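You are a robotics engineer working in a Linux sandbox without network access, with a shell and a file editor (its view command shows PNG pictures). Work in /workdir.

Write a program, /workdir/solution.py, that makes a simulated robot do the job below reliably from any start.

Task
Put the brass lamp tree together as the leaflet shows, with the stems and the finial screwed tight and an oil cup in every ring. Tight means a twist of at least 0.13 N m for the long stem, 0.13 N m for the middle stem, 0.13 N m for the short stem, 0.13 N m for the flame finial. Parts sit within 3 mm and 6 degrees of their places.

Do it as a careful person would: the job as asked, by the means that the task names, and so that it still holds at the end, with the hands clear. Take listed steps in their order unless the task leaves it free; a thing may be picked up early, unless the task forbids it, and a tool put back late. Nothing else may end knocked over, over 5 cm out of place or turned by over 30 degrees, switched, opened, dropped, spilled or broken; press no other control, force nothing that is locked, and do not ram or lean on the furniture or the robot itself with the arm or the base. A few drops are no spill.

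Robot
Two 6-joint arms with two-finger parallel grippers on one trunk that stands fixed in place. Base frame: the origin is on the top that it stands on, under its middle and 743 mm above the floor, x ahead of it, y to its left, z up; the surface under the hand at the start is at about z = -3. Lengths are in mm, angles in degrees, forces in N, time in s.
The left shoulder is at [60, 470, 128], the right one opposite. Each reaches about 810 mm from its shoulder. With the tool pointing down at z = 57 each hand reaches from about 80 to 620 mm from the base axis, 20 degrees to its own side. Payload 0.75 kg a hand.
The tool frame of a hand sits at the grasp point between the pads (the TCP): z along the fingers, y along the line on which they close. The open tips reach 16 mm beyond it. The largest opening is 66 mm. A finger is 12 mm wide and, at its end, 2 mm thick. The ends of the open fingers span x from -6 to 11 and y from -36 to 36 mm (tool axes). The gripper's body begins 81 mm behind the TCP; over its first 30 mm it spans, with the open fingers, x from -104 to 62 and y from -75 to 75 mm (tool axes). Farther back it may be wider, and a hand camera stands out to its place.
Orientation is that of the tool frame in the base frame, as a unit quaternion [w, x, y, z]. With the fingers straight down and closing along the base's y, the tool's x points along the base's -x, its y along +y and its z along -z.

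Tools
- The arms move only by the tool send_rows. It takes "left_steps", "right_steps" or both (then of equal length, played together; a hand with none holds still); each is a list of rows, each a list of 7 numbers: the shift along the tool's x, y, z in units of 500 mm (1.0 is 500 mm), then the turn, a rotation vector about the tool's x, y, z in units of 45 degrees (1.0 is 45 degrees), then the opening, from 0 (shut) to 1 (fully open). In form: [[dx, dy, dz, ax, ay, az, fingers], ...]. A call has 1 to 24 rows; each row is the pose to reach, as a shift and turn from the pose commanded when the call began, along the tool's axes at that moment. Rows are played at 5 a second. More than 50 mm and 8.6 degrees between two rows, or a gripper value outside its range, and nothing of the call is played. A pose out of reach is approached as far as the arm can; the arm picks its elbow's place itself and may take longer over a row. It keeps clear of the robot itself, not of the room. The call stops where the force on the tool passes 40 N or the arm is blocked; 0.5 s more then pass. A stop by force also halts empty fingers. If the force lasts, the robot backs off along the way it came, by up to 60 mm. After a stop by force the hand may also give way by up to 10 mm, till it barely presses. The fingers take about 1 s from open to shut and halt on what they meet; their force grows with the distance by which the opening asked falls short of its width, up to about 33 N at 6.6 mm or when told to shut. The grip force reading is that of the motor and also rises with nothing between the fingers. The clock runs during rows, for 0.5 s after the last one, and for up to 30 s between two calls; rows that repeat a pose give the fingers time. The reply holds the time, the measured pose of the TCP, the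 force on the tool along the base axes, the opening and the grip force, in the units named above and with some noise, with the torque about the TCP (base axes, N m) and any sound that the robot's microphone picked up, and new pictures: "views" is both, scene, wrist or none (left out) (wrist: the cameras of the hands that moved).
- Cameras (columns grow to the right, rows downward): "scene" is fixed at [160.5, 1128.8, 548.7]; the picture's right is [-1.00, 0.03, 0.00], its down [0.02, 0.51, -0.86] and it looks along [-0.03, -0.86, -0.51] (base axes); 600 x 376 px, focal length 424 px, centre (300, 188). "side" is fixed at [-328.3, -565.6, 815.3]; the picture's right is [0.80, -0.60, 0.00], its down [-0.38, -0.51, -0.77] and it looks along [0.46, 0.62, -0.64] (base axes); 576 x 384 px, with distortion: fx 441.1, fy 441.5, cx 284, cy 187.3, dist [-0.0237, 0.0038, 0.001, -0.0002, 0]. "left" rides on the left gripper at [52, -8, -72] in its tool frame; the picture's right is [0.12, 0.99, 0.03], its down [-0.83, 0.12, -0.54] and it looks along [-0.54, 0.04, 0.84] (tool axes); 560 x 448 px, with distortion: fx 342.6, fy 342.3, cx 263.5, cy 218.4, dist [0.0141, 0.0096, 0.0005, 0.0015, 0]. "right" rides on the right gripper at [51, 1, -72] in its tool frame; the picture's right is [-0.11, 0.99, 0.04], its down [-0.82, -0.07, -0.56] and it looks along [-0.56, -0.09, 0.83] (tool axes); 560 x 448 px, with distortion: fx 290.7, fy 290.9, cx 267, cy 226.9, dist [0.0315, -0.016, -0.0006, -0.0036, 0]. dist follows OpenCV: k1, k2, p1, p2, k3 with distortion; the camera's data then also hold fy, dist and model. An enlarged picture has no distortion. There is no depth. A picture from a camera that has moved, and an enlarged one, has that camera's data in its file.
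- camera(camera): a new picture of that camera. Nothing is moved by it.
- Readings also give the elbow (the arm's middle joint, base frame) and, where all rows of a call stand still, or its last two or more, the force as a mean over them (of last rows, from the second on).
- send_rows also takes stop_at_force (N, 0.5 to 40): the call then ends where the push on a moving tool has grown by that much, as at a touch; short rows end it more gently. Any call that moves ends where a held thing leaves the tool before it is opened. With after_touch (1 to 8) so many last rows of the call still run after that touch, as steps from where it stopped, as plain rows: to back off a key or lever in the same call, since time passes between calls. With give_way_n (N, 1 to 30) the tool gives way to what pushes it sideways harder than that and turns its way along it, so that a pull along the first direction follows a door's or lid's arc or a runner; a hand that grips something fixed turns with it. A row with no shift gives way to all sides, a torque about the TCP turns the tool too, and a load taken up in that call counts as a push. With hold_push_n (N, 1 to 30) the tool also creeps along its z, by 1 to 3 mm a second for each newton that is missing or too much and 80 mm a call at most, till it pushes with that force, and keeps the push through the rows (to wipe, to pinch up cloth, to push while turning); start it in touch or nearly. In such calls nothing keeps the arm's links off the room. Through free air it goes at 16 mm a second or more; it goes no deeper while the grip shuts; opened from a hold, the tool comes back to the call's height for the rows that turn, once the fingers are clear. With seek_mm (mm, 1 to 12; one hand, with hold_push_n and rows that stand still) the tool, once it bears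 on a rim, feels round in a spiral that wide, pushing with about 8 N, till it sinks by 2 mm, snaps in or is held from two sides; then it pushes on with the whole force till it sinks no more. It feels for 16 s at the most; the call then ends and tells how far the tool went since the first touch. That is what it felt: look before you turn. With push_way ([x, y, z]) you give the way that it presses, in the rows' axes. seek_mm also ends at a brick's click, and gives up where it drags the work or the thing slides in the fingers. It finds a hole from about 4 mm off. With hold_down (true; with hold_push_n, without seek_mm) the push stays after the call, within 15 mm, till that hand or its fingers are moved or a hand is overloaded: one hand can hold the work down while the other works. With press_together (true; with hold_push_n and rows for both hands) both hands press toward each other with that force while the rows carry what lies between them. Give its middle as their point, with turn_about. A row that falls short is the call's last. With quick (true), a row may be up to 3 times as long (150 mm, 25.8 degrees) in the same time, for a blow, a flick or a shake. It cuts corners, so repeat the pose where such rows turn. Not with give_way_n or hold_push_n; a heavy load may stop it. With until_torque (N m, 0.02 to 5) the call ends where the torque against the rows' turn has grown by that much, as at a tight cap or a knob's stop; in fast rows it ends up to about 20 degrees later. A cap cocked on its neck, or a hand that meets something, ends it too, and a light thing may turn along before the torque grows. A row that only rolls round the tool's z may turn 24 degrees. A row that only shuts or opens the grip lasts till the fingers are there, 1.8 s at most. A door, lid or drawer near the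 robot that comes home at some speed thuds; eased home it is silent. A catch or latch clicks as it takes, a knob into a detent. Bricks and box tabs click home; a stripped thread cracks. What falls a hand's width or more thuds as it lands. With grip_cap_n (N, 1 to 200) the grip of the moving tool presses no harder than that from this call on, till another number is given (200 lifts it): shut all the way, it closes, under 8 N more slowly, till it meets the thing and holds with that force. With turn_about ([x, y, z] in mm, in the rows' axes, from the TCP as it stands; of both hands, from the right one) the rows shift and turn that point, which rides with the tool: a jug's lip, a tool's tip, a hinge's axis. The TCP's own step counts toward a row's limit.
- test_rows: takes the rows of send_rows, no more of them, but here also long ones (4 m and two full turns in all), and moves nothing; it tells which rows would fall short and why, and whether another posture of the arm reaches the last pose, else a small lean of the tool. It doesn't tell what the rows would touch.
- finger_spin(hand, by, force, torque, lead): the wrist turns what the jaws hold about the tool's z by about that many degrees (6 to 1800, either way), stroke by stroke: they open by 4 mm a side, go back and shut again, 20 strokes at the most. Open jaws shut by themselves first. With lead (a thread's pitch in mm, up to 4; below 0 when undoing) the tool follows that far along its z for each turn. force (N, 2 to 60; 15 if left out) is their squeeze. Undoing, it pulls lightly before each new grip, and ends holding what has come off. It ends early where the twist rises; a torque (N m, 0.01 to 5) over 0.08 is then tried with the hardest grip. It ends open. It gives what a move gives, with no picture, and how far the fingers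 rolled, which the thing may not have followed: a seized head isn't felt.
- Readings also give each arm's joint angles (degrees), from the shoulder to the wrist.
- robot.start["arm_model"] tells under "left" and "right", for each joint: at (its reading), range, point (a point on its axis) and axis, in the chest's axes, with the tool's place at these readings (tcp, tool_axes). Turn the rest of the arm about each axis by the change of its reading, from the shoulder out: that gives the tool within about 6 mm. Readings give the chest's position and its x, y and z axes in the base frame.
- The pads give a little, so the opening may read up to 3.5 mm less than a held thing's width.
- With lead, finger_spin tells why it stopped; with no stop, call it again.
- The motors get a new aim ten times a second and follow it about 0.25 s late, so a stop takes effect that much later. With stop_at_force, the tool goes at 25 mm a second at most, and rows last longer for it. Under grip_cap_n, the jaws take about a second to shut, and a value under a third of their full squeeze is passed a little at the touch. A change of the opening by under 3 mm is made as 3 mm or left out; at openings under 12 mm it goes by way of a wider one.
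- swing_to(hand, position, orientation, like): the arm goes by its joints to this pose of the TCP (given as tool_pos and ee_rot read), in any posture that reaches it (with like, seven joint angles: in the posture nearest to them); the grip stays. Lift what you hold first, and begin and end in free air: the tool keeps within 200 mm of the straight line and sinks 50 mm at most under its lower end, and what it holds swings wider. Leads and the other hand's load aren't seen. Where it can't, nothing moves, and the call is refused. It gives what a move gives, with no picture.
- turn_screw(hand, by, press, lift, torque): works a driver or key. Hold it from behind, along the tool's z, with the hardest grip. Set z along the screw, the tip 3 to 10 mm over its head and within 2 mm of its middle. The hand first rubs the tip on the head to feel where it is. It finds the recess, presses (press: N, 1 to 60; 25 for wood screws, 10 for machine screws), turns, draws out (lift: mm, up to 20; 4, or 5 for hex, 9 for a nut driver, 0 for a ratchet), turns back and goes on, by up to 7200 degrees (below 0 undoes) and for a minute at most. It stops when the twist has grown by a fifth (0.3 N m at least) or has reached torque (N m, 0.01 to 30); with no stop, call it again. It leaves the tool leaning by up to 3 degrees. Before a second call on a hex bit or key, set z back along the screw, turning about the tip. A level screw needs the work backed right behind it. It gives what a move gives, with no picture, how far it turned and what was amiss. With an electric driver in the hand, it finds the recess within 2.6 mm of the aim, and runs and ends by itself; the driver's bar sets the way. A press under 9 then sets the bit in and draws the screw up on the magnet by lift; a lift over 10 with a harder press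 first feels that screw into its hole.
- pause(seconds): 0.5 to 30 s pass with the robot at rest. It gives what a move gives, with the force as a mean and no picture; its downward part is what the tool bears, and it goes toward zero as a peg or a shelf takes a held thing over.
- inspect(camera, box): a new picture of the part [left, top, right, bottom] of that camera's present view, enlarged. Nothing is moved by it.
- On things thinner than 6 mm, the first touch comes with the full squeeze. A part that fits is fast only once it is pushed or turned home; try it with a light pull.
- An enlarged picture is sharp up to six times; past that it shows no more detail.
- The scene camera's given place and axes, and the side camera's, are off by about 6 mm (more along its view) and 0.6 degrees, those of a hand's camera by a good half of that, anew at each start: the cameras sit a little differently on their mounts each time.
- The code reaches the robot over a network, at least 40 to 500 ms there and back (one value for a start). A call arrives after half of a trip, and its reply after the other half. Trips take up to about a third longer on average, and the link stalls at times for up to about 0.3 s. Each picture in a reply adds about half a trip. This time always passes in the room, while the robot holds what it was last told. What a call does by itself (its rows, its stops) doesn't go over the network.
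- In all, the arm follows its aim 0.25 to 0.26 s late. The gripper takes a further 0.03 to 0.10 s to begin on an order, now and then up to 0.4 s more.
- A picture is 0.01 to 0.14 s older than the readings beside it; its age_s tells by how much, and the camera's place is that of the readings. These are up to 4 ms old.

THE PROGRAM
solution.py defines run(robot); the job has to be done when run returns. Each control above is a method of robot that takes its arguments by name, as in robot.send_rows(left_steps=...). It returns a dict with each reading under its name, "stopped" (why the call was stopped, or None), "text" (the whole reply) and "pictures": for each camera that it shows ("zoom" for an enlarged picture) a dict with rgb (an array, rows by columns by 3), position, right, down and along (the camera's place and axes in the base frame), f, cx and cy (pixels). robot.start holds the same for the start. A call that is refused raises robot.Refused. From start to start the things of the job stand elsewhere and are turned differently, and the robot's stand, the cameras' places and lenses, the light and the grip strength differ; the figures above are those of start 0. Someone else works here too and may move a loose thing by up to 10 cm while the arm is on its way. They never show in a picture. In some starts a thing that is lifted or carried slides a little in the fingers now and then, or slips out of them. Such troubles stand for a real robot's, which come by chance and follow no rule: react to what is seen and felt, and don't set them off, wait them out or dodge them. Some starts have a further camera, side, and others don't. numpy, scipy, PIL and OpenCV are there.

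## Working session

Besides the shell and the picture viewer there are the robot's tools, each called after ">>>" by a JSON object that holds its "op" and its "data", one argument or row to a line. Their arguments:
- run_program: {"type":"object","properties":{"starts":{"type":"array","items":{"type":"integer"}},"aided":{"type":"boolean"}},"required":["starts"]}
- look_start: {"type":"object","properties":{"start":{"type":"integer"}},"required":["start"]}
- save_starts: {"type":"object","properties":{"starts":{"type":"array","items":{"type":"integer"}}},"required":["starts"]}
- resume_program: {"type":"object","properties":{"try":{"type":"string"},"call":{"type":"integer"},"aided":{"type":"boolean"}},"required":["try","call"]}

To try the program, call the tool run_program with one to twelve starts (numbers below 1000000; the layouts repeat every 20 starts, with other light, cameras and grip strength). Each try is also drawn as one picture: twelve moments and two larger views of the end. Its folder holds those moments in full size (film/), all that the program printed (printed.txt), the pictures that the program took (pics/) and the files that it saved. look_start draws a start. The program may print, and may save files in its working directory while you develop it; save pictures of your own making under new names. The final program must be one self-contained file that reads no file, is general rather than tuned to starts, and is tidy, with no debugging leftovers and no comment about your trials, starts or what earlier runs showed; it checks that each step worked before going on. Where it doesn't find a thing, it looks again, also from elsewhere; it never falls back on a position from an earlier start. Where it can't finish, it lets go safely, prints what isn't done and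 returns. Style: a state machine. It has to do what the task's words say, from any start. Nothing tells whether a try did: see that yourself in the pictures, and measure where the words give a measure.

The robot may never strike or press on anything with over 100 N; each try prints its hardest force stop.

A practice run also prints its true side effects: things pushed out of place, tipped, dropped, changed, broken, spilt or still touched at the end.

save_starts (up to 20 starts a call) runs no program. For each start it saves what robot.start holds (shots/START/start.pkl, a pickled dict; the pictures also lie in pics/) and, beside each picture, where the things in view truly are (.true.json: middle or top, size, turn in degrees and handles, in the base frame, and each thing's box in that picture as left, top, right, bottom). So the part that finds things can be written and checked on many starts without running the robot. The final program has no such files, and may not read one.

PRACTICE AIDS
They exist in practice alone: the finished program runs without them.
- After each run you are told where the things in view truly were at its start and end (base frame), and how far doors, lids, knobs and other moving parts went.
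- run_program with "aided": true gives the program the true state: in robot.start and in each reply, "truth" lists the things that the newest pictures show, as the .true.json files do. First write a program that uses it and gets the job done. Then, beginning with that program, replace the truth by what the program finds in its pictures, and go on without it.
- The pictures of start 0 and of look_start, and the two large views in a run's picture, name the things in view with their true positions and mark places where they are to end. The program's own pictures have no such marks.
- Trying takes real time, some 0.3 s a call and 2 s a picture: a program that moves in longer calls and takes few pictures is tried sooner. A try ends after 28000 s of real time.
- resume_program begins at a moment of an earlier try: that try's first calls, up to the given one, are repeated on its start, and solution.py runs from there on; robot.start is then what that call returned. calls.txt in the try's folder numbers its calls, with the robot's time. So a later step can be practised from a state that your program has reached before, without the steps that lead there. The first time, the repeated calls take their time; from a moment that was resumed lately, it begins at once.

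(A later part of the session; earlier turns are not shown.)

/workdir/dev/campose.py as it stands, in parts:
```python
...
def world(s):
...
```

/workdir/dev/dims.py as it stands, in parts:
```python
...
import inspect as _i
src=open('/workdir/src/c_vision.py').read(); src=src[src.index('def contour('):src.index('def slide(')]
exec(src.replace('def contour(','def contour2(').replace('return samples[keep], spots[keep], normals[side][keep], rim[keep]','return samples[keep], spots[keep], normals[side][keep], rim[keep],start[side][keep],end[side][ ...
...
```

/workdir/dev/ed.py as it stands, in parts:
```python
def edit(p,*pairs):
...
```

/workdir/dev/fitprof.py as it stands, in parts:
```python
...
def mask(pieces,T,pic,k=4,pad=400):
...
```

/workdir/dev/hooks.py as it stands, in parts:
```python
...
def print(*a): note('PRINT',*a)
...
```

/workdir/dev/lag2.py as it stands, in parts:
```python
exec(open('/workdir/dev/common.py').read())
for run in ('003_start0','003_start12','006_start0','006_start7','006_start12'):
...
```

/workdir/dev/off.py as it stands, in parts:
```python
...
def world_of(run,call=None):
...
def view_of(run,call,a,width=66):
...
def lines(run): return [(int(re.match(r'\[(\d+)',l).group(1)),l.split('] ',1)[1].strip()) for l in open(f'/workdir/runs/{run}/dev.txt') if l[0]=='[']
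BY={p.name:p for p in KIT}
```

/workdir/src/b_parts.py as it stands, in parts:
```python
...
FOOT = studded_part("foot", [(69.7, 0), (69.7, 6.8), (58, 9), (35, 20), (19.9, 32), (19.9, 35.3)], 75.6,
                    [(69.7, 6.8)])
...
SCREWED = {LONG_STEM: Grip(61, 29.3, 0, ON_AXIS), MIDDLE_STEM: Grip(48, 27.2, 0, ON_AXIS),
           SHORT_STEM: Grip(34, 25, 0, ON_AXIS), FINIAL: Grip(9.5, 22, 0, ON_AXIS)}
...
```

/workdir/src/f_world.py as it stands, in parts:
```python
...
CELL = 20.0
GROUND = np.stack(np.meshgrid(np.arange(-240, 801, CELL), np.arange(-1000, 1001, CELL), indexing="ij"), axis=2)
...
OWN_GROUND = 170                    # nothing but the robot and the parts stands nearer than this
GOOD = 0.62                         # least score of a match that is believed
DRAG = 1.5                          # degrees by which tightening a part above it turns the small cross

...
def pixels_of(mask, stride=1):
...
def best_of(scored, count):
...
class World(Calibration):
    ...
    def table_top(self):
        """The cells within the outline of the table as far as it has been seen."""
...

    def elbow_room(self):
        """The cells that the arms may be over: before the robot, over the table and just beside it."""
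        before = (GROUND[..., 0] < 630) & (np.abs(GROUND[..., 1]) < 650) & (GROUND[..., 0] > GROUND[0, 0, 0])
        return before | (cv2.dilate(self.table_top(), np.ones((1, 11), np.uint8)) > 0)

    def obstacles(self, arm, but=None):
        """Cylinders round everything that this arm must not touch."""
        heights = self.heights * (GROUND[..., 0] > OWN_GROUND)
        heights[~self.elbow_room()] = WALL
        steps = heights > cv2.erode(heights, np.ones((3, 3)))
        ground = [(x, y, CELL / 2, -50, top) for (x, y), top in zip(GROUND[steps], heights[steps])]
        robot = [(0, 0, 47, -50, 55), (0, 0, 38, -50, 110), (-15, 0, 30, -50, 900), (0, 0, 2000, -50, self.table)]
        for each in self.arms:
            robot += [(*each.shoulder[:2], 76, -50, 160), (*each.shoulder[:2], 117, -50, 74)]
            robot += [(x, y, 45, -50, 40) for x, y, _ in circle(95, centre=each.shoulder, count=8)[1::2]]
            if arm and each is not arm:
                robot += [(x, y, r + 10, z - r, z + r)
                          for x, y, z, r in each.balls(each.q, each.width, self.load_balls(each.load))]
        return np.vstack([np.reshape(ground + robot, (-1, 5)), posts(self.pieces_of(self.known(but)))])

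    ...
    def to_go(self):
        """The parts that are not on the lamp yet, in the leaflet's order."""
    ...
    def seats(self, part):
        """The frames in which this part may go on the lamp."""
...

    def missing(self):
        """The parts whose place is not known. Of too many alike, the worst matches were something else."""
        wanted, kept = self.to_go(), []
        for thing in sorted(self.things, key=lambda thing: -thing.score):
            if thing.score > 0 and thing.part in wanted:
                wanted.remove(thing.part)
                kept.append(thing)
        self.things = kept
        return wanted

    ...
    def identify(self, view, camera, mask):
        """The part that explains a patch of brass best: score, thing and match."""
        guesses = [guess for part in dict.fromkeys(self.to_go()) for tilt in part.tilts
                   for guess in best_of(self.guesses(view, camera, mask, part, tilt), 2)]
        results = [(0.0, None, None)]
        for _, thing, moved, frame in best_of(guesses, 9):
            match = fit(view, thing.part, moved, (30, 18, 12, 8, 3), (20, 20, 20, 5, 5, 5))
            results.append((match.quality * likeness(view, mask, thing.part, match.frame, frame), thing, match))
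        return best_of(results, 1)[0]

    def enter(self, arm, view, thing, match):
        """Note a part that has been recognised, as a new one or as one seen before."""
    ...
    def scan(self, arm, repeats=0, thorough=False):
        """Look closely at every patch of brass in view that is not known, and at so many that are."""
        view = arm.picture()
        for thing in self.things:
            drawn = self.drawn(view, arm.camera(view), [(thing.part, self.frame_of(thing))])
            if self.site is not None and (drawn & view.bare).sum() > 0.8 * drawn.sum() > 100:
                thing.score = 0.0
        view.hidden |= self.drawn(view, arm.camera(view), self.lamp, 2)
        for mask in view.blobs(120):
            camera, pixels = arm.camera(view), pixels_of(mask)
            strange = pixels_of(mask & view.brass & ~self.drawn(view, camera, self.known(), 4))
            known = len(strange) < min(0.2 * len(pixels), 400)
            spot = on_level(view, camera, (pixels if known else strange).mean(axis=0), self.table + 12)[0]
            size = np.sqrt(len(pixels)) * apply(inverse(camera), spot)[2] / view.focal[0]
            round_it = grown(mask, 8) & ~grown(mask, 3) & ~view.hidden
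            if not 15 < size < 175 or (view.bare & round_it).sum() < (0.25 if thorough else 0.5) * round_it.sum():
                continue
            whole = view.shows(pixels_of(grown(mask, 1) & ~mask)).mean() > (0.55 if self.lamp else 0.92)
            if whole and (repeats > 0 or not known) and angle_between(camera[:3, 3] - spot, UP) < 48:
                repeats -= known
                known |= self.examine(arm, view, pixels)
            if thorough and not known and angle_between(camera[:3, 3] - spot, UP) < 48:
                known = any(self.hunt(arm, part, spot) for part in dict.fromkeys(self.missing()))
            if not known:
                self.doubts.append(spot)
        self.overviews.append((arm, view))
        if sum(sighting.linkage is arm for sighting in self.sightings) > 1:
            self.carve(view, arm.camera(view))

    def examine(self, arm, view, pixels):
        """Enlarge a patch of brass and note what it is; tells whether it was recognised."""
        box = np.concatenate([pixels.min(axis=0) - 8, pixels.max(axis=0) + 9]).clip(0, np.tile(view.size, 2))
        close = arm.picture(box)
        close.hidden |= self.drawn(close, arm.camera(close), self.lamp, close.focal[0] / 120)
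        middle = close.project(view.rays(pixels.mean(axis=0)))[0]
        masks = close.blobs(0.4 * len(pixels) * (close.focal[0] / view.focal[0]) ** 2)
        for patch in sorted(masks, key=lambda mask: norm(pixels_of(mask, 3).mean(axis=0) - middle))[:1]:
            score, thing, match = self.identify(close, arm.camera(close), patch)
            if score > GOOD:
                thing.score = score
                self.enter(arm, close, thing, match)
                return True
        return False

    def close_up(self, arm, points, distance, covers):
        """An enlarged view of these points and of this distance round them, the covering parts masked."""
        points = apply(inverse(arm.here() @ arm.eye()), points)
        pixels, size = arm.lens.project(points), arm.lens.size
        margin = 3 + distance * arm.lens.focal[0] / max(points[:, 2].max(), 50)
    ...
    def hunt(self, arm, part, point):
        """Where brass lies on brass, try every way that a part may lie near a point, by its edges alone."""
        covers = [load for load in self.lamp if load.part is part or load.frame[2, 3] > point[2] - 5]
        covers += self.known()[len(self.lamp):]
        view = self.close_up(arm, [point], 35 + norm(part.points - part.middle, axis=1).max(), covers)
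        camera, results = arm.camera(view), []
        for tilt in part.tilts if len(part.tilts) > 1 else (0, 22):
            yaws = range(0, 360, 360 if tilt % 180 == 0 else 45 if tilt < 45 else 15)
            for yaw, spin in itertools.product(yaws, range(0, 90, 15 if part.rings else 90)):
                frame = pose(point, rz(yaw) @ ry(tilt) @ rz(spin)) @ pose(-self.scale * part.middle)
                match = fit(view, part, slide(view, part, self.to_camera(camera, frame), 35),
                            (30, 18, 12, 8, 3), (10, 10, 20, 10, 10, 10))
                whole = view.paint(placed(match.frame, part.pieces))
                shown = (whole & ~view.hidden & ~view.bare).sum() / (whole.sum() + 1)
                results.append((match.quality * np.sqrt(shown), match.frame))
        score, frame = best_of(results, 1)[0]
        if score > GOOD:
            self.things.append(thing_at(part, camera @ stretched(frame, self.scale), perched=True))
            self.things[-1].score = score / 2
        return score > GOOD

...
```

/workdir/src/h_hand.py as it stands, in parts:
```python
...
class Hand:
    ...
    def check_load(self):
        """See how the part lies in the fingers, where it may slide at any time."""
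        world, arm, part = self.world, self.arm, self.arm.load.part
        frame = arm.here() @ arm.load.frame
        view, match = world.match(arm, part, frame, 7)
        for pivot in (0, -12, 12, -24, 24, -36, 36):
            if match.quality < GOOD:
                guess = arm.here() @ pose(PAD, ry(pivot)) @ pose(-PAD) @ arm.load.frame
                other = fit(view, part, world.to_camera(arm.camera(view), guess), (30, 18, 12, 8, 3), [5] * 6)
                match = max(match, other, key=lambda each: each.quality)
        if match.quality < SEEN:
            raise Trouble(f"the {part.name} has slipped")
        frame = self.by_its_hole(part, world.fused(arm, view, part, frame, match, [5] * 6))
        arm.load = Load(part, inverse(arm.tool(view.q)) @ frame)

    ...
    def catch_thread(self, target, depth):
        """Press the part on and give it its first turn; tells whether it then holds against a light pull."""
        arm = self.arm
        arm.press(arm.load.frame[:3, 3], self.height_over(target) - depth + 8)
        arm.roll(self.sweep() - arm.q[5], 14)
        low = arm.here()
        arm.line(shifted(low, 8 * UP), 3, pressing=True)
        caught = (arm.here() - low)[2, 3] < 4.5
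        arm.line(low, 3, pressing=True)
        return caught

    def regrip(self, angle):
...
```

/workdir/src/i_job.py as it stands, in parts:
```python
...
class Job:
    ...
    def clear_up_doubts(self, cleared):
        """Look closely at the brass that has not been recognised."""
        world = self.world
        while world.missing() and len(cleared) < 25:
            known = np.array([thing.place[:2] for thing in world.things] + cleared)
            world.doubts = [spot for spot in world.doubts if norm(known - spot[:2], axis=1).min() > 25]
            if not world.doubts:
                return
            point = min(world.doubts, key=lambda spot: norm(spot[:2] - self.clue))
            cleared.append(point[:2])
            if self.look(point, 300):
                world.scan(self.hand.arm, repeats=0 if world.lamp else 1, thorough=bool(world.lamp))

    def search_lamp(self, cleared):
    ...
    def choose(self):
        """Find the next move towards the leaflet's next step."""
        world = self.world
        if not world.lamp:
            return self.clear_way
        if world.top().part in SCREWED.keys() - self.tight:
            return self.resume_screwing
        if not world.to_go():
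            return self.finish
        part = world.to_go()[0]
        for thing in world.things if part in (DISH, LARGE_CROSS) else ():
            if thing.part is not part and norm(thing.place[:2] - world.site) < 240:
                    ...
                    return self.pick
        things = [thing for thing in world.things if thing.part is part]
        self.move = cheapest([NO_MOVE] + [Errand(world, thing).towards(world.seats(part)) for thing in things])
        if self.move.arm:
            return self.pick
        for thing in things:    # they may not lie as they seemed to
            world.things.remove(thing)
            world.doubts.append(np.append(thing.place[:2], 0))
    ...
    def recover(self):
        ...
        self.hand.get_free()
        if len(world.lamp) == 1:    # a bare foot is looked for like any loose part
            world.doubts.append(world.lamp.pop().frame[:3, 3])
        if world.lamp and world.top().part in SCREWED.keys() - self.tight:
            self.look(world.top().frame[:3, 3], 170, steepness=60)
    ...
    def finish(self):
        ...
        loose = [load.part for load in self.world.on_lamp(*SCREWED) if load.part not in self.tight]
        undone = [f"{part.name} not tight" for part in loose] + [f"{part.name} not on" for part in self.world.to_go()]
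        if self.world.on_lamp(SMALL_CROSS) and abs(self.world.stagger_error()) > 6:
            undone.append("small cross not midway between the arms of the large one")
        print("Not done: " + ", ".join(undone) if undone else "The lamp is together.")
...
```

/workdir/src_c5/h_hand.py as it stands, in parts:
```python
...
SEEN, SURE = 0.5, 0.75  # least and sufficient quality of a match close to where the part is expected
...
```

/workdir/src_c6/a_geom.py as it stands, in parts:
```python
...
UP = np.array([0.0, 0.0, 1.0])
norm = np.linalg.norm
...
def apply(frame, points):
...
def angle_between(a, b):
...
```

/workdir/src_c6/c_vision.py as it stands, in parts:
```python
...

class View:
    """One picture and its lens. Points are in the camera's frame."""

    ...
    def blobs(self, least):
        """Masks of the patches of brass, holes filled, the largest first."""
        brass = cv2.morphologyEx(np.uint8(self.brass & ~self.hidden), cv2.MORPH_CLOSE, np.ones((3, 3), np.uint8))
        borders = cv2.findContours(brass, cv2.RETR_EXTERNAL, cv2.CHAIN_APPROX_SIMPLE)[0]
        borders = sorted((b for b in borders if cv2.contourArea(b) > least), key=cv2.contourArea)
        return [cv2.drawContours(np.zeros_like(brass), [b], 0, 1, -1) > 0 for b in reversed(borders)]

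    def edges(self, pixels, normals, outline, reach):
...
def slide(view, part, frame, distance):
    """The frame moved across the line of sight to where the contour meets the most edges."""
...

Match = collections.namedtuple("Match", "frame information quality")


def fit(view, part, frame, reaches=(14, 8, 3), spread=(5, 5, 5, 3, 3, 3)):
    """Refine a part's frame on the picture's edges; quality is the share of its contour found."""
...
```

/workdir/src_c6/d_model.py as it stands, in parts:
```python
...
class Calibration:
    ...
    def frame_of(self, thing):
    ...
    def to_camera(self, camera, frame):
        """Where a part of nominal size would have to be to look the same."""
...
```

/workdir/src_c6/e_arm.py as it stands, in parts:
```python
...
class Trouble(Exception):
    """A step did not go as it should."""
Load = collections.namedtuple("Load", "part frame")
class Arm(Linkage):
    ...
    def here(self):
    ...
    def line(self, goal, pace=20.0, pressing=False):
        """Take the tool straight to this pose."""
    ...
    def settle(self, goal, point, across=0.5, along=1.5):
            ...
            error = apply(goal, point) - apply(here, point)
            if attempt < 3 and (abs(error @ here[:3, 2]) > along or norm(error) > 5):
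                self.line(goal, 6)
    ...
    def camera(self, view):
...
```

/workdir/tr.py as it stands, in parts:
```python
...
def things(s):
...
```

View /tmp/a.png

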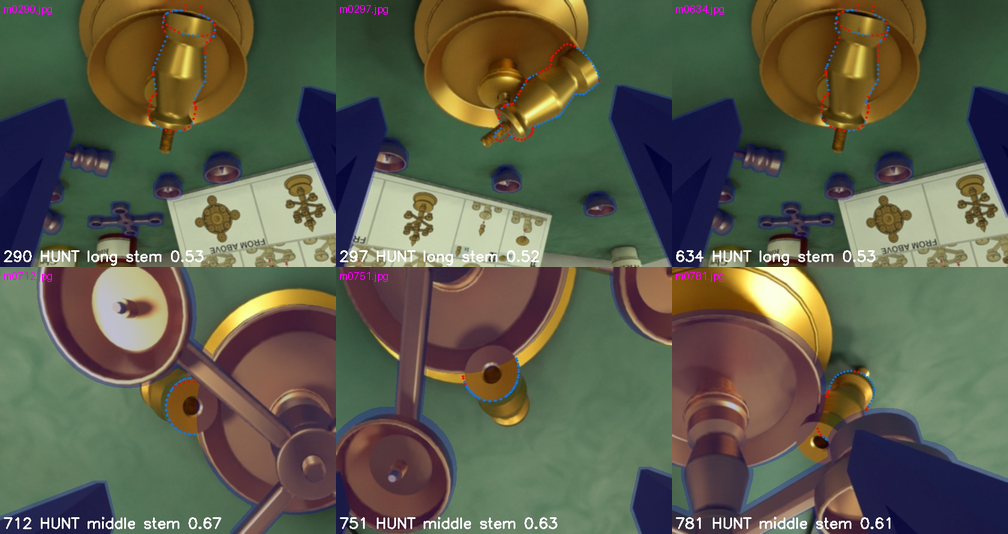

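```bash
cd /workdir && for n in 024 025 026 027 028 029 030 031; do python3 dev/slips.py $n; done | cut -c1-170
```

```text
028 101 #18 1009 small cup 0 from [ 60. 120.] leans 0 0 row 6 backoff [108. 158. 241.] -> None  thud | stopped in row 6 (left hand): the held thing left the tool; the com
029 103 #24 1302 finial 83.70 from [420. 445.] leans 40 44 row 7 backoff [390. 390.  95.] -> ('83.70', [432.0, 411.0])
029 110 #4 196 long stem 0 from [120. -59.] leans 0 0 row 8 backoff [ 324. -126.  228.] -> ('0', [324.0, -126.0])
029 110 #4 198 long stem 0 from [120. -59.] leans 0 0 row 6 backoff [ 324. -126.  228.] -> ('0', [324.0, -126.0])
029 110 #5 242 long stem 0 from [ 324. -126.] leans 1 0 row 7 backoff [ 325. -126.  214.] -> ('0', [326.0, -126.0])
029 110 #6 447 long stem 0 from [ 326. -126.] leans 0 0 row 6 backoff [ 324. -125.  213.] -> None
029 113 #9 439 large cup 180 from [ 287. -316.] leans 40 45 row 8 backoff [ 324. -320.  109.] -> ('0', [289.0, -313.0])
029 116 #5 224 long stem 93.70 from [ 69. 195.] leans 45 49 row 17 backoff [112. 158. 130.] -> None  thud, thud
029 118 #16 653 middle stem 0 from [400. 279.] leans 0 0 row 8 backoff [400. 280. 143.] -> ('94.70', [390.0, 318.0])
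030 121 #2 133 finial 85.60 from [426.  72.] leans 45 41 row 8 backoff [369.  94.  96.] -> ('115', [405.0, 105.0])
030 121 #4 189 drip dish 0 from [250. 249.] leans 0 0 row 7 backoff [251. 256. 104.] -> ('0', [249.0, 250.0])
030 127 #15 721 small cross 0 from [ 40. 159.] leans 0 0 row 16 backoff [271. 151. 297.] -> None  thud, thud
030 128 #2 136 drip dish 0 from [292. 182.] leans 0 0 row 7 backoff [293. 185. 109.] -> ('0', [290.0, 184.0])
030 128 #19 866 small cup 0 from [ 349. -189.] leans 20 20 row 6 backoff [ 298. -134.  227.] -> ('180', [327.0, -183.0])
030 129 #6 204 long stem 0 from [ 360. -520.] leans 0 0 row 6 backoff [ 373. -473.  169.] -> ('93.70', [323.0, -516.0])
030 129 #7 218 long stem 93.70 from [ 323. -516.] leans 35 59 row 7 backoff [ 266. -559.  104.] -> ('93.70', [332.0, -516.0])
030 133 #7 405 large cup 0 from [435. 116.] leans 0 0 row 8 backoff [431. 114. 117.] -> ('0', [433.0, 118.0])
031 137 #14 775 middle stem 0 from [141. -19.] leans 0 0 row 8 backoff [238. 118. 276.] -> ('0', [237.0, 122.0])
031 137 #14 777 middle stem 0 from [141. -19.] leans 0 0 row 9 backoff [238. 118. 276.] -> ('0', [237.0, 122.0])
031 137 #15 897 middle stem 0 from [237. 122.] leans 0 0 row 6 backoff [236. 122. 257.] -> ('0', [237.0, 122.0])
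031 137 #16 954 middle stem 0 from [237. 122.] leans 0 0 row 6 backoff [237. 122. 257.] -> ('0', [237.0, 122.0])
031 137 #17 1050 middle stem 0 from [237. 122.] leans 1 0 row 7 backoff [235. 122. 269.] -> None
031 139 #3 153 drip dish 0 from [560. 399.] leans 0 0 row 9 backoff [558. 404. 110.] -> ('0', [562.0, 402.0])
028 101 #18 1009 small cup 0 from [ 60. 120.] leans 0 0 row 6 backoff [108. 158. 241.] -> None  thud | stopped in row 6 (left hand): the held thing left the tool; the com
029 103 #24 1302 finial 83.70 from [420. 445.] leans 40 44 row 7 backoff [390. 390.  95.] -> ('83.70', [432.0, 411.0])
029 110 #4 196 long stem 0 from [120. -59.] leans 0 0 row 8 backoff [ 324. -126.  228.] -> ('0', [324.0, -126.0])
029 110 #4 198 long stem 0 from [120. -59.] leans 0 0 row 6 backoff [ 324. -126.  228.] -> ('0', [324.0, -126.0])
029 110 #5 242 long stem 0 from [ 324. -126.] leans 1 0 row 7 backoff [ 325. -126.  214.] -> ('0', [326.0, -126.0])
029 110 #6 447 long stem 0 from [ 326. -126.] leans 0 0 row 6 backoff [ 324. -125.  213.] -> None
029 113 #9 439 large cup 180 from [ 287. -316.] leans 40 45 row 8 backoff [ 324. -320.  109.] -> ('0', [289.0, -313.0])
029 116 #5 224 long stem 93.70 from [ 69. 195.] leans 45 49 row 17 backoff [112. 158. 130.] -> None  thud, thud
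029 118 #16 653 middle stem 0 from [400. 279.] leans 0 0 row 8 backoff [400. 280. 143.] -> ('94.70', [390.0, 318.0])
030 121 #2 133 finial 85.60 from [426.  72.] leans 45 41 row 8 backoff [369.  94.  96.] -> ('115', [405.0, 105.0])
030 121 #4 189 drip dish 0 from [250. 249.] leans 0 0 row 7 backoff [251. 256. 104.] -> ('0', [249.0, 250.0])
030 127 #15 721 small cross 0 from [ 40. 159.] leans 0 0 row 16 backoff [271. 151. 297.] -> None  thud, thud
030 128 #2 136 drip dish 0 from [292. 182.] leans 0 0 row 7 backoff [293. 185. 109.] -> ('0', [290.0, 184.0])
030 128 #19 866 small cup 0 from [ 349. -189.] leans 20 20 row 6 backoff [ 298. -134.  227.] -> ('180', [327.0, -183.0])
030 129 #6 204 long stem 0 from [ 360. -520.] leans 0 0 row 6 backoff [ 373. -473.  169.] -> ('93.70', [323.0, -516.0])
030 129 #7 218 long stem 93.70 from [ 323. -516.] leans 35 59 row 7 backoff [ 266. -559.  104.] -> ('93.70', [332.0, -516.0])
030 133 #7 405 large cup 0 from [435. 116.] leans 0 0 row 8 backoff [431. 114. 117.] -> ('0', [433.0, 118.0])
031 137 #14 775 middle stem 0 from [141. -19.] leans 0 0 row 8 backoff [238. 118. 276.] -> ('0', [237.0, 122.0])
031 137 #14 777 middle stem 0 from [141. -19.] leans 0 0 row 9 backoff [238. 118. 276.] -> ('0', [237.0, 122.0])
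031 137 #15 897 middle stem 0 from [237. 122.] leans 0 0 row 6 backoff [236. 122. 257.] -> ('0', [237.0, 122.0])
031 137 #16 954 middle stem 0 from [237. 122.] leans 0 0 row 6 backoff [237. 122. 257.] -> ('0', [237.0, 122.0])
031 137 #17 1050 middle stem 0 from [237. 122.] leans 1 0 row 7 backoff [235. 122. 269.] -> None
031 139 #3 153 drip dish 0 from [560. 399.] leans 0 0 row 9 backoff [558. 404. 110.] -> ('0', [562.0, 402.0])
028 101 #18 1009 small cup 0 from [ 60. 120.] leans 0 0 row 6 backoff [108. 158. 241.] -> None  thud | stopped in row 6 (left hand): the held thing left the tool; the com
029 103 #24 1302 finial 83.70 from [420. 445.] leans 40 44 row 7 backoff [390. 390.  95.] -> ('83.70', [432.0, 411.0])
029 110 #4 196 long stem 0 from [120. -59.] leans 0 0 row 8 backoff [ 324. -126.  228.] -> ('0', [324.0, -126.0])
029 110 #4 198 long stem 0 from [120. -59.] leans 0 0 row 6 backoff [ 324. -126.  228.] -> ('0', [324.0, -126.0])
029 110 #5 242 long stem 0 from [ 324. -126.] leans 1 0 row 7 backoff [ 325. -126.  214.] -> ('0', [326.0, -126.0])
029 110 #6 447 long stem 0 from [ 326. -126.] leans 0 0 row 6 backoff [ 324. -125.  213.] -> None
029 113 #9 439 large cup 180 from [ 287. -316.] leans 40 45 row 8 backoff [ 324. -320.  109.] -> ('0', [289.0, -313.0])
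029 116 #5 224 long stem 93.70 from [ 69. 195.] leans 45 49 row 17 backoff [112. 158. 130.] -> None  thud, thud
029 118 #16 653 middle stem 0 from [400. 279.] leans 0 0 row 8 backoff [400. 280. 143.] -> ('94.70', [390.0, 318.0])
030 121 #2 133 finial 85.60 from [426.  72.] leans 45 41 row 8 backoff [369.  94.  96.] -> ('115', [405.0, 105.0])
030 121 #4 189 drip dish 0 from [250. 249.] leans 0 0 row 7 backoff [251. 256. 104.] -> ('0', [249.0, 250.0])
030 127 #15 721 small cross 0 from [ 40. 159.] leans 0 0 row 16 backoff [271. 151. 297.] -> None  thud, thud
030 128 #2 136 drip dish 0 from [292. 182.] leans 0 0 row 7 backoff [293. 185. 109.] -> ('0', [290.0, 184.0])
030 128 #19 866 small cup 0 from [ 349. -189.] leans 20 20 row 6 backoff [ 298. -134.  227.] -> ('180', [327.0, -183.0])
030 129 #6 204 long stem 0 from [ 360. -520.] leans 0 0 row 6 backoff [ 373. -473.  169.] -> ('93.70', [323.0, -516.0])
030 129 #7 218 long stem 93.70 from [ 323. -516.] leans 35 59 row 7 backoff [ 266. -559.  104.] -> ('93.70', [332.0, -516.0])
030 133 #7 405 large cup 0 from [435. 116.] leans 0 0 row 8 backoff [431. 114. 117.] -> ('0', [433.0, 118.0])
031 137 #14 775 middle stem 0 from [141. -19.] leans 0 0 row 8 backoff [238. 118. 276.] -> ('0', [237.0, 122.0])
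031 137 #14 777 middle stem 0 from [141. -19.] leans 0 0 row 9 backoff [238. 118. 276.] -> ('0', [237.0, 122.0])
031 137 #15 897 middle stem 0 from [237. 122.] leans 0 0 row 6 backoff [236. 122. 257.] -> ('0', [237.0, 122.0])
031 137 #16 954 middle stem 0 from [237. 122.] leans 0 0 row 6 backoff [237. 122. 257.] -> ('0', [237.0, 122.0])
031 137 #17 1050 middle stem 0 from [237. 122.] leans 1 0 row 7 backoff [235. 122. 269.] -> None
031 139 #3 153 drip dish 0 from [560. 399.] leans 0 0 row 9 backoff [558. 404. 110.] -> ('0', [562.0, 402.0])
028 101 #18 1009 small cup 0 from [ 60. 120.] leans 0 0 row 6 backoff [108. 158. 241.] -> None  thud | stopped in row 6 (left hand): the held thing left the tool; the com
029 103 #24 1302 finial 83.70 from [420. 445.] leans 40 44 row 7 backoff [390. 390.  95.] -> ('83.70', [432.0, 411.0])
029 110 #4 196 long stem 0 from [120. -59.] leans 0 0 row 8 backoff [ 324. -126.  228.] -> ('0', [324.0, -126.0])
029 110 #4 198 long stem 0 from [120. -59.] leans 0 0 row 6 backoff [ 324. -126.  228.] -> ('0', [324.0, -126.0])
029 110 #5 242 long stem 0 from [ 324. -126.] leans 1 0 row 7 backoff [ 325. -126.  214.] -> ('0', [326.0, -126.0])
029 110 #6 447 long stem 0 from [ 326. -126.] leans 0 0 row 6 backoff [ 324. -125.  213.] -> None
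029 113 #9 439 large cup 180 from [ 287. -316.] leans 40 45 row 8 backoff [ 324. -320.  109.] -> ('0', [289.0, -313.0])
029 116 #5 224 long stem 93.70 from [ 69. 195.] leans 45 49 row 17 backoff [112. 158. 130.] -> None  thud, thud
029 118 #16 653 middle stem 0 from [400. 279.] leans 0 0 row 8 backoff [400. 280. 143.] -> ('94.70', [390.0, 318.0])
030 121 #2 133 finial 85.60 from [426.  72.] leans 45 41 row 8 backoff [369.  94.  96.] -> ('115', [405.0, 105.0])
030 121 #4 189 drip dish 0 from [250. 249.] leans 0 0 row 7 backoff [251. 256. 104.] -> ('0', [249.0, 250.0])
030 127 #15 721 small cross 0 from [ 40. 159.] leans 0 0 row 16 backoff [271. 151. 297.] -> None  thud, thud
030 128 #2 136 drip dish 0 from [292. 182.] leans 0 0 row 7 backoff [293. 185. 109.] -> ('0', [290.0, 184.0])
030 128 #19 866 small cup 0 from [ 349. -189.] leans 20 20 row 6 backoff [ 298. -134.  227.] -> ('180', [327.0, -183.0])
030 129 #6 204 long stem 0 from [ 360. -520.] leans 0 0 row 6 backoff [ 373. -473.  169.] -> ('93.70', [323.0, -516.0])
030 129 #7 218 long stem 93.70 from [ 323. -516.] leans 35 59 row 7 backoff [ 266. -559.  104.] -> ('93.70', [332.0, -516.0])
030 133 #7 405 large cup 0 from [435. 116.] leans 0 0 row 8 backoff [431. 114. 117.] -> ('0', [433.0, 118.0])
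031 137 #14 775 middle stem 0 from [141. -19.] leans 0 0 row 8 backoff [238. 118. 276.] -> ('0', [237.0, 122.0])
031 137 #14 777 middle stem 0 from [141. -19.] leans 0 0 row 9 backoff [238. 118. 276.] -> ('0', [237.0, 122.0])
031 137 #15 897 middle stem 0 from [237. 122.] leans 0 0 row 6 backoff [236. 122. 257.] -> ('0', [237.0, 122.0])
031 137 #16 954 middle stem 0 from [237. 122.] leans 0 0 row 6 backoff [237. 122. 257.] -> ('0', [237.0, 122.0])
031 137 #17 1050 middle stem 0 from [237. 122.] leans 1 0 row 7 backoff [235. 122. 269.] -> None
031 139 #3 153 drip dish 0 from [560. 399.] leans 0 0 row 9 backoff [558. 404. 110.] -> ('0', [562.0, 402.0])
028 101 #18 1009 small cup 0 from [ 60. 120.] leans 0 0 row 6 backoff [108. 158. 241.] -> None  thud | stopped in row 6 (left hand): the held thing left the tool; the com
029 103 #24 1302 finial 83.70 from [420. 445.] leans 40 44 row 7 backoff [390. 390.  95.] -> ('83.70', [432.0, 411.0])
029 110 #4 196 long stem 0 from [120. -59.] leans 0 0 row 8 backoff [ 324. -126.  228.] -> ('0', [324.0, -126.0])
029 110 #4 198 long stem 0 from [120. -59.] leans 0 0 row 6 backoff [ 324. -126.  228.] -> ('0', [324.0, -126.0])
029 110 #5 242 long stem 0 from [ 324. -126.] leans 1 0 row 7 backoff [ 325. -126.  214.] -> ('0', [326.0, -126.0])
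029 110 #6 447 long stem 0 from [ 326. -126.] leans 0 0 row 6 backoff [ 324. -125.  213.] -> None
029 113 #9 439 large cup 180 from [ 287. -316.] leans 40 45 row 8 backoff [ 324. -320.  109.] -> ('0', [289.0, -313.0])
029 116 #5 224 long stem 93.70 from [ 69. 195.] leans 45 49 row 17 backoff [112. 158. 130.] -> None  thud, thud
029 118 #16 653 middle stem 0 from [400. 279.] leans 0 0 row 8 backoff [400. 280. 143.] -> ('94.70', [390.0, 318.0])
030 121 #2 133 finial 85.60 from [426.  72.] leans 45 41 row 8 backoff [369.  94.  96.] -> ('115', [405.0, 105.0])
030 121 #4 189 drip dish 0 from [250. 249.] leans 0 0 row 7 backoff [251. 256. 104.] -> ('0', [249.0, 250.0])
030 127 #15 721 small cross 0 from [ 40. 159.] leans 0 0 row 16 backoff [271. 151. 297.] -> None  thud, thud
030 128 #2 136 drip dish 0 from [292. 182.] leans 0 0 row 7 backoff [293. 185. 109.] -> ('0', [290.0, 184.0])
030 128 #19 866 small cup 0 from [ 349. -189.] leans 20 20 row 6 backoff [ 298. -134.  227.] -> ('180', [327.0, -183.0])
030 129 #6 204 long stem 0 from [ 360. -520.] leans 0 0 row 6 backoff [ 373. -473.  169.] -> ('93.70', [323.0, -516.0])
030 129 #7 218 long stem 93.70 from [ 323. -516.] leans 35 59 row 7 backoff [ 266. -559.  104.] -> ('93.70', [332.0, -516.0])
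030 133 #7 405 large cup 0 from [435. 116.] leans 0 0 row 8 backoff [431. 114. 117.] -> ('0', [433.0, 118.0])
031 137 #14 775 middle stem 0 from [141. -19.] leans 0 0 row 8 backoff [238. 118. 276.] -> ('0', [237.0, 122.0])
031 137 #14 777 middle stem 0 from [141. -19.] leans 0 0 row 9 backoff [238. 118. 276.] -> ('0', [237.0, 122.0])
031 137 #15 897 middle stem 0 from [237. 122.] leans 0 0 row 6 backoff [236. 122. 257.] -> ('0', [237.0, 122.0])
031 137 #16 954 middle stem 0 from [237. 122.] leans 0 0 row 6 backoff [237. 122. 257.] -> ('0', [237.0, 122.0])
031 137 #17 1050 middle stem 0 from [237. 122.] leans 1 0 row 7 backoff [235. 122. 269.] -> None
031 139 #3 153 drip dish 0 from [560. 399.] leans 0 0 row 9 backoff [558. 404. 110.] -> ('0', [562.0, 402.0])
029 103 #24 1302 finial 83.70 from [420. 445.] leans 40 44 row 7 backoff [390. 390.  95.] -> ('83.70', [432.0, 411.0])
029 110 #4 196 long stem 0 from [120. -59.] leans 0 0 row 8 backoff [ 324. -126.  228.] -> ('0', [324.0, -126.0])
029 110 #4 198 long stem 0 from [120. -59.] leans 0 0 row 6 backoff [ 324. -126.  228.] -> ('0', [324.0, -126.0])
029 110 #5 242 long stem 0 from [ 324. -126.] leans 1 0 row 7 backoff [ 325. -126.  214.] -> ('0', [326.0, -126.0])
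029 110 #6 447 long stem 0 from [ 326. -126.] leans 0 0 row 6 backoff [ 324. -125.  213.] -> None
029 113 #9 439 large cup 180 from [ 287. -316.] leans 40 45 row 8 backoff [ 324. -320.  109.] -> ('0', [289.0, -313.0])
029 116 #5 224 long stem 93.70 from [ 69. 195.] leans 45 49 row 17 backoff [112. 158. 130.] -> None  thud, thud
029 118 #16 653 middle stem 0 from [400. 279.] leans 0 0 row 8 backoff [400. 280. 143.] -> ('94.70', [390.0, 318.0])
030 121 #2 133 finial 85.60 from [426.  72.] leans 45 41 row 8 backoff [369.  94.  96.] -> ('115', [405.0, 105.0])
030 121 #4 189 drip dish 0 from [250. 249.] leans 0 0 row 7 backoff [251. 256. 104.] -> ('0', [249.0, 250.0])
030 127 #15 721 small cross 0 from [ 40. 159.] leans 0 0 row 16 backoff [271. 151. 297.] -> None  thud, thud
030 128 #2 136 drip dish 0 from [292. 182.] leans 0 0 row 7 backoff [293. 185. 109.] -> ('0', [290.0, 184.0])
030 128 #19 866 small cup 0 from [ 349. -189.] leans 20 20 row 6 backoff [ 298. -134.  227.] -> ('180', [327.0, -183.0])
030 129 #6 204 long stem 0 from [ 360. -520.] leans 0 0 row 6 backoff [ 373. -473.  169.] -> ('93.70', [323.0, -516.0])
030 129 #7 218 long stem 93.70 from [ 323. -516.] leans 35 59 row 7 backoff [ 266. -559.  104.] -> ('93.70', [332.0, -516.0])
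030 133 #7 405 large cup 0 from [435. 116.] leans 0 0 row 8 backoff [431. 114. 117.] -> ('0', [433.0, 118.0])
031 137 #14 775 middle stem 0 from [141. -19.] leans 0 0 row 8 backoff [238. 118. 276.] -> ('0', [237.0, 122.0])
031 137 #14 777 middle stem 0 from [141. -19.] leans 0 0 row 9 backoff [238. 118. 276.] -> ('0', [237.0, 122.0])
031 137 #15 897 middle stem 0 from [237. 122.] leans 0 0 row 6 backoff [236. 122. 257.] -> ('0', [237.0, 122.0])
031 137 #16 954 middle stem 0 from [237. 122.] leans 0 0 row 6 backoff [237. 122. 257.] -> ('0', [237.0, 122.0])
031 137 #17 1050 middle stem 0 from [237. 122.] leans 1 0 row 7 backoff [235. 122. 269.] -> None
031 139 #3 153 drip dish 0 from [560. 399.] leans 0 0 row 9 backoff [558. 404. 110.] -> ('0', [562.0, 402.0])
030 121 #2 133 finial 85.60 from [426.  72.] leans 45 41 row 8 backoff [369.  94.  96.] -> ('115', [405.0, 105.0])
030 121 #4 189 drip dish 0 from [250. 249.] leans 0 0 row 7 backoff [251. 256. 104.] -> ('0', [249.0, 250.0])
030 127 #15 721 small cross 0 from [ 40. 159.] leans 0 0 row 16 backoff [271. 151. 297.] -> None  thud, thud
030 128 #2 136 drip dish 0 from [292. 182.] leans 0 0 row 7 backoff [293. 185. 109.] -> ('0', [290.0, 184.0])
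030 128 #19 866 small cup 0 from [ 349. -189.] leans 20 20 row 6 backoff [ 298. -134.  227.] -> ('180', [327.0, -183.0])
030 129 #6 204 long stem 0 from [ 360. -520.] leans 0 0 row 6 backoff [ 373. -473.  169.] -> ('93.70', [323.0, -516.0])
030 129 #7 218 long stem 93.70 from [ 323. -516.] leans 35 59 row 7 backoff [ 266. -559.  104.] -> ('93.70', [332.0, -516.0])
030 133 #7 405 large cup 0 from [435. 116.] leans 0 0 row 8 backoff [431. 114. 117.] -> ('0', [433.0, 118.0])
031 137 #14 775 middle stem 0 from [141. -19.] leans 0 0 row 8 backoff [238. 118. 276.] -> ('0', [237.0, 122.0])
031 137 #14 777 middle stem 0 from [141. -19.] leans 0 0 row 9 backoff [238. 118. 276.] -> ('0', [237.0, 122.0])
031 137 #15 897 middle stem 0 from [237. 122.] leans 0 0 row 6 backoff [236. 122. 257.] -> ('0', [237.0, 122.0])
031 137 #16 954 middle stem 0 from [237. 122.] leans 0 0 row 6 backoff [237. 122. 257.] -> ('0', [237.0, 122.0])
031 137 #17 1050 middle stem 0 from [237. 122.] leans 1 0 row 7 backoff [235. 122. 269.] -> None
031 139 #3 153 drip dish 0 from [560. 399.] leans 0 0 row 9 backoff [558. 404. 110.] -> ('0', [562.0, 402.0])
031 137 #14 775 middle stem 0 from [141. -19.] leans 0 0 row 8 backoff [238. 118. 276.] -> ('0', [237.0, 122.0])
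031 137 #14 777 middle stem 0 from [141. -19.] leans 0 0 row 9 backoff [238. 118. 276.] -> ('0', [237.0, 122.0])
031 137 #15 897 middle stem 0 from [237. 122.] leans 0 0 row 6 backoff [236. 122. 257.] -> ('0', [237.0, 122.0])
031 137 #16 954 middle stem 0 from [237. 122.] leans 0 0 row 6 backoff [237. 122. 257.] -> ('0', [237.0, 122.0])
031 137 #17 1050 middle stem 0 from [237. 122.] leans 1 0 row 7 backoff [235. 122. 269.] -> None
031 139 #3 153 drip dish 0 from [560. 399.] leans 0 0 row 9 backoff [558. 404. 110.] -> ('0', [562.0, 402.0])
```

```bash
cd /workdir && cp -r src src_c7 && cat > /tmp/p1.py <<'E'
import sys; sys.path.insert(0,'/workdir/dev')
from ed import *
edit('src/c_vision.py',('''class View:
''','''def patches(mask, least):
    """Masks of the connected patches, holes filled, the largest first."""
    borders = cv2.findContours(np.uint8(mask), cv2.RETR_EXTERNAL, cv2.CHAIN_APPROX_SIMPLE)[0]
    borders = sorted((b for b in borders if cv2.contourArea(b) > least), key=cv2.contourArea)
    return [cv2.drawContours(np.zeros(mask.shape, np.uint8), [b], 0, 1, -1) > 0 for b in reversed(borders)]


def halves(patch):
    """A patch taken as two things side by side: its thickest piece, and the largest piece of the rest."""
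    depth = cv2.distanceTransform(np.uint8(patch), cv2.DIST_L2, 5)
    for core in patches(depth > 0.7 * depth.max(), 0)[:1]:
        beyond = cv2.distanceTransform(np.uint8(~core), cv2.DIST_L2, 5) - 0.7 * depth.max()
        for rest in patches(patch & (beyond > 5), 0.08 * patch.sum())[:1]:
            return [patch & ~rest, rest]
    return []


class View:
'''),('''        """Masks of the patches of brass, holes filled, the largest first."""
        brass = cv2.morphologyEx(np.uint8(self.brass & ~self.hidden), cv2.MORPH_CLOSE, np.ones((3, 3), np.uint8))
        borders = cv2.findContours(brass, cv2.RETR_EXTERNAL, cv2.CHAIN_APPROX_SIMPLE)[0]
        borders = sorted((b for b in borders if cv2.contourArea(b) > least), key=cv2.contourArea)
        return [cv2.drawContours(np.zeros_like(brass), [b], 0, 1, -1) > 0 for b in reversed(borders)]
''','''        """The patches of brass."""
        brass = cv2.morphologyEx(np.uint8(self.brass & ~self.hidden), cv2.MORPH_CLOSE, np.ones((3, 3), np.uint8))
        return patches(brass, least)
'''))
edit('src/f_world.py',('''        for _, thing, moved, frame in best_of(guesses, 9):
            match = fit(view, thing.part, moved, (30, 18, 12, 8, 3), (20, 20, 20, 5, 5, 5))
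''','''        for (_, thing, moved, frame), reaches in itertools.product(best_of(guesses, 9), (NEAR, FAR)):
            match = fit(view, thing.part, moved, reaches, (20, 20, 20, 5, 5, 5))
'''),('''        for patch in sorted(masks, key=lambda mask: norm(pixels_of(mask, 3).mean(axis=0) - middle))[:1]:
            score, thing, match = self.identify(close, arm.camera(close), patch)
            if score > GOOD:
                thing.score = score
                self.enter(arm, close, thing, match)
                return True
        return False
''','''        for patch in sorted(masks, key=lambda mask: norm(pixels_of(mask, 3).mean(axis=0) - middle))[:1]:
            return (self.recognise(arm, close, patch, GOOD)
                    or sum(self.recognise(arm, close, half, SURE) for half in halves(patch)) == 2)
        return False

    def recognise(self, arm, view, patch, least):
        score, thing, match = self.identify(view, arm.camera(view), patch)
        if score > least:
            thing.score = score
            self.enter(arm, view, thing, match)
        return score > least
'''),('''GOOD = 0.62                         # least score of a match that is believed
''','''GOOD, SURE = 0.62, 0.72             # least score of a match that is believed, for a whole patch or a half
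'''),('''            if thing.score > 0 and thing.part in wanted:
''','''            if thing.score > 0 and thing.part in wanted and not any(self.clash(thing, other) for other in kept):
'''),('''    def missing(self):
''','''    def clash(self, one, other):
        """Whether two things on the table would take the same room."""
        middles = [apply(self.frame_of(thing), thing.part.middle * self.scale)[:2] for thing in (one, other)]
        return one.perch is None and other.perch is None and norm(np.subtract(*middles)) < 18

    def missing(self):
'''),('''            if thorough and not known and angle_between(camera[:3, 3] - spot, UP) < 48:
''','''            if thorough and not known and angle_between(camera[:3, 3] - spot, UP) < 48 and self.on_table(spot):
'''),('''    def elbow_room(self):
''','''    def on_table(self, point):
        return norm(GROUND[self.table_top() > 0] - point[:2], axis=1).min() < CELL

    def elbow_room(self):
'''),('''        for tilt in part.tilts if len(part.tilts) > 1 else (0, 22):
''','''        for tilt in (*part.tilts, 72, 140) if len(part.tilts) > 1 else (0, 22):
'''),('''                match = fit(view, part, slide(view, part, self.to_camera(camera, frame), 35),
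                            (30, 18, 12, 8, 3), (10, 10, 20, 10, 10, 10))
''','''                frame = slide(view, part, self.to_camera(camera, frame), 35)
                match = fit(view, part, frame, FAR, (10, 10, 20, 10, 10, 10))
'''),('''(*each.shoulder[:2], 117, -50, 74)]''','''(*each.shoulder[:2], 117, -50, 82)]'''),('''(x, y, 45, -50, 40)''','''(x, y, 45, -50, 8)'''))
edit('src/c_vision.py',('''Match = collections.namedtuple("Match", "frame information quality")
''','''Match = collections.namedtuple("Match", "frame information quality")
NEAR, FAR = (14, 8, 3), (30, 18, 12, 8, 3)      # how many pixels off a fit looks for edges, round by round
'''),('reaches=(14, 8, 3),','reaches=NEAR,'))
edit('src/h_hand.py',('(30, 18, 12, 8, 3), [5] * 6','FAR, [5] * 6'),
('''        caught = (arm.here() - low)[2, 3] < 4.5
        arm.line(low, 3, pressing=True)
        return caught
''','''        high = arm.here()
        arm.line(low, 3, pressing=True)
        return (high - low)[2, 3] < 4.5 or (high - arm.here())[2, 3] < 1.5    # the pads may slide up the part
'''))
edit('src/e_arm.py',('''            if attempt < 3 and (abs(''','''            if attempt and norm(error) > 9:
                raise Trouble(f"something is in the way of the {self.side} hand")
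            if attempt < 3 and (abs('''))
edit('src/i_job.py',('''        if len(world.lamp) == 1:    # a bare foot is looked for like any loose part
            world.doubts.append(world.lamp.pop().frame[:3, 3])
''',''),
('''        things = [thing for thing in world.things if thing.part is part]
''','''        things = [thing for thing in world.things if thing.part is part]
        if part in SCREWED and any(not thing.tilt and norm(thing.place[:2] - world.site) < 5 for thing in things):
            world.things.remove(things[0])      # it has stayed on its stud
            world.lamp.append(Load(part, world.seats(part)[0]))
            return self.resume_screwing
'''),
('''                world.scan(self.hand.arm, repeats=0 if world.lamp else 1, thorough=bool(world.lamp))
''','''                world.scan(self.hand.arm, repeats=int(world.site is None), thorough=world.site is not None)
'''),
('''        undone = [f"{part.name} not tight" for part in loose] + [f"{part.name} not on" for part in self.world.to_go()]
''','''        undone = [f"{part.name} not tight" for part in loose]
        undone += [f"{count} x {part.name} not on" for part, count in collections.Counter(self.world.to_go()).items()]
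'''))
E
python3 /tmp/p1.py && ./build.sh dev/hooks.py dev/e17.py && cd dev && cat > hv.py <<'E'
from off import *
os.chdir('/tmp')
for run in sys.argv[1:]:
    w=world_of(run); side='l'; out=[]; k=0
    for n,l in lines(run):
        if l.startswith('move'): side=l[5]
        if l.startswith('SITE'): break
        if l.startswith('identify') and float(l.split()[-2])<0.62:
            a=w.arms[side=='r']; v=view_of(run,n,a); ms=v.blobs(2000)
            if not ms: continue
            m=min(ms,key=lambda m:norm(pixels_of(m,3).mean(0)-v.size/2)); w.lamp=[]; k+=1
            for tag,h in zip('WAB',[m]+halves(m)):
                s,t,_=w.identify(v,a.camera(v),h)
                if s>0.55:
                    d=min([norm((t.place-o.place)[:2]) for o in w.things if o.part is t.part]+[norm(t.place[:2]-w.site) if t.part is FOOT else 999])
                    out.append('%d%s %s %.2f%s'%(n,tag,t.part.name,s,'' if d<30 else ' FALSE'))
    print(run[-3:],k,' | '.join(out),flush=True)
E
(python3 hv.py 031_start122 031_start120 031_start121 031_start124 031_start126 031_start130 > /tmp/h1.txt &
python3 hv.py 031_start131 031_start132 031_start134 031_start135 031_start137 031_start139 > /tmp/h2.txt; wait); cat /tmp/h1.txt /tmp/h2.txt
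```

```text
122 18 6W foot 0.94 | 7A drip dish 0.96 FALSE | 7B large cross 0.79 | 24A drip dish 0.92 FALSE | 24B large cross 0.88 | 29A drip dish 0.91 FALSE | 29B large cross 0.87 | 36A drip dish 0.96 FALSE | 36B large cross 0.81 | 39A drip dish 0.87 FALSE | 39B large cross 0.91 | 55W foot 0.91 | 64W foot 0.92 | 85A finial 0.72 FALSE
120 11 7W foot 0.88 | 11W foot 0.86
121 12 7A drip dish 0.95 | 7B large cross 0.81 | 30A short stem 0.81 FALSE | 51W large cup 0.61 FALSE | 51A small cup 0.58 FALSE | 60W middle stem 0.85 | 70W foot 0.89
124 9 53W foot 0.92 | 91W drip dish 0.58 FALSE
126 9 6W foot 0.97 | 10A short stem 0.73 FALSE | 49W foot 0.96 | 57W foot 0.95
130 8 50W foot 0.98 | 60W foot 0.97
131 11 6W foot 0.97 | 86W drip dish 0.56 FALSE | 87W drip dish 0.56 FALSE | 95W drip dish 0.61 FALSE
132 10 6W foot 0.96 | 14W large cross 0.85 | 31W large cross 0.91 | 31A short stem 0.85 FALSE | 31B large cross 0.76 | 54W foot 0.92
134 13 6W foot 0.98 | 9W large cross 0.85 | 34W large cross 0.88 | 34A short stem 0.83 FALSE | 34B large cross 0.72 | 81W small cup 0.58
135 4 
137 12 6W foot 0.97 | 7W middle stem 0.69 | 7A middle stem 0.61 | 82W large cup 0.58 FALSE
139 8 7W foot 0.95 | 85W drip dish 0.58 FALSE
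```

```bash
cd /workdir && python3 mont.py /tmp/a.png 3 0.5 runs/031_start121/i0030.jpg runs/031_start126/i0010.jpg runs/031_start132/i0031.jpg runs/031_start122/i0085.jpg runs/031_start131/i0095.jpg runs/031_start134/i0034.jpg
```

```text
(no output)
```

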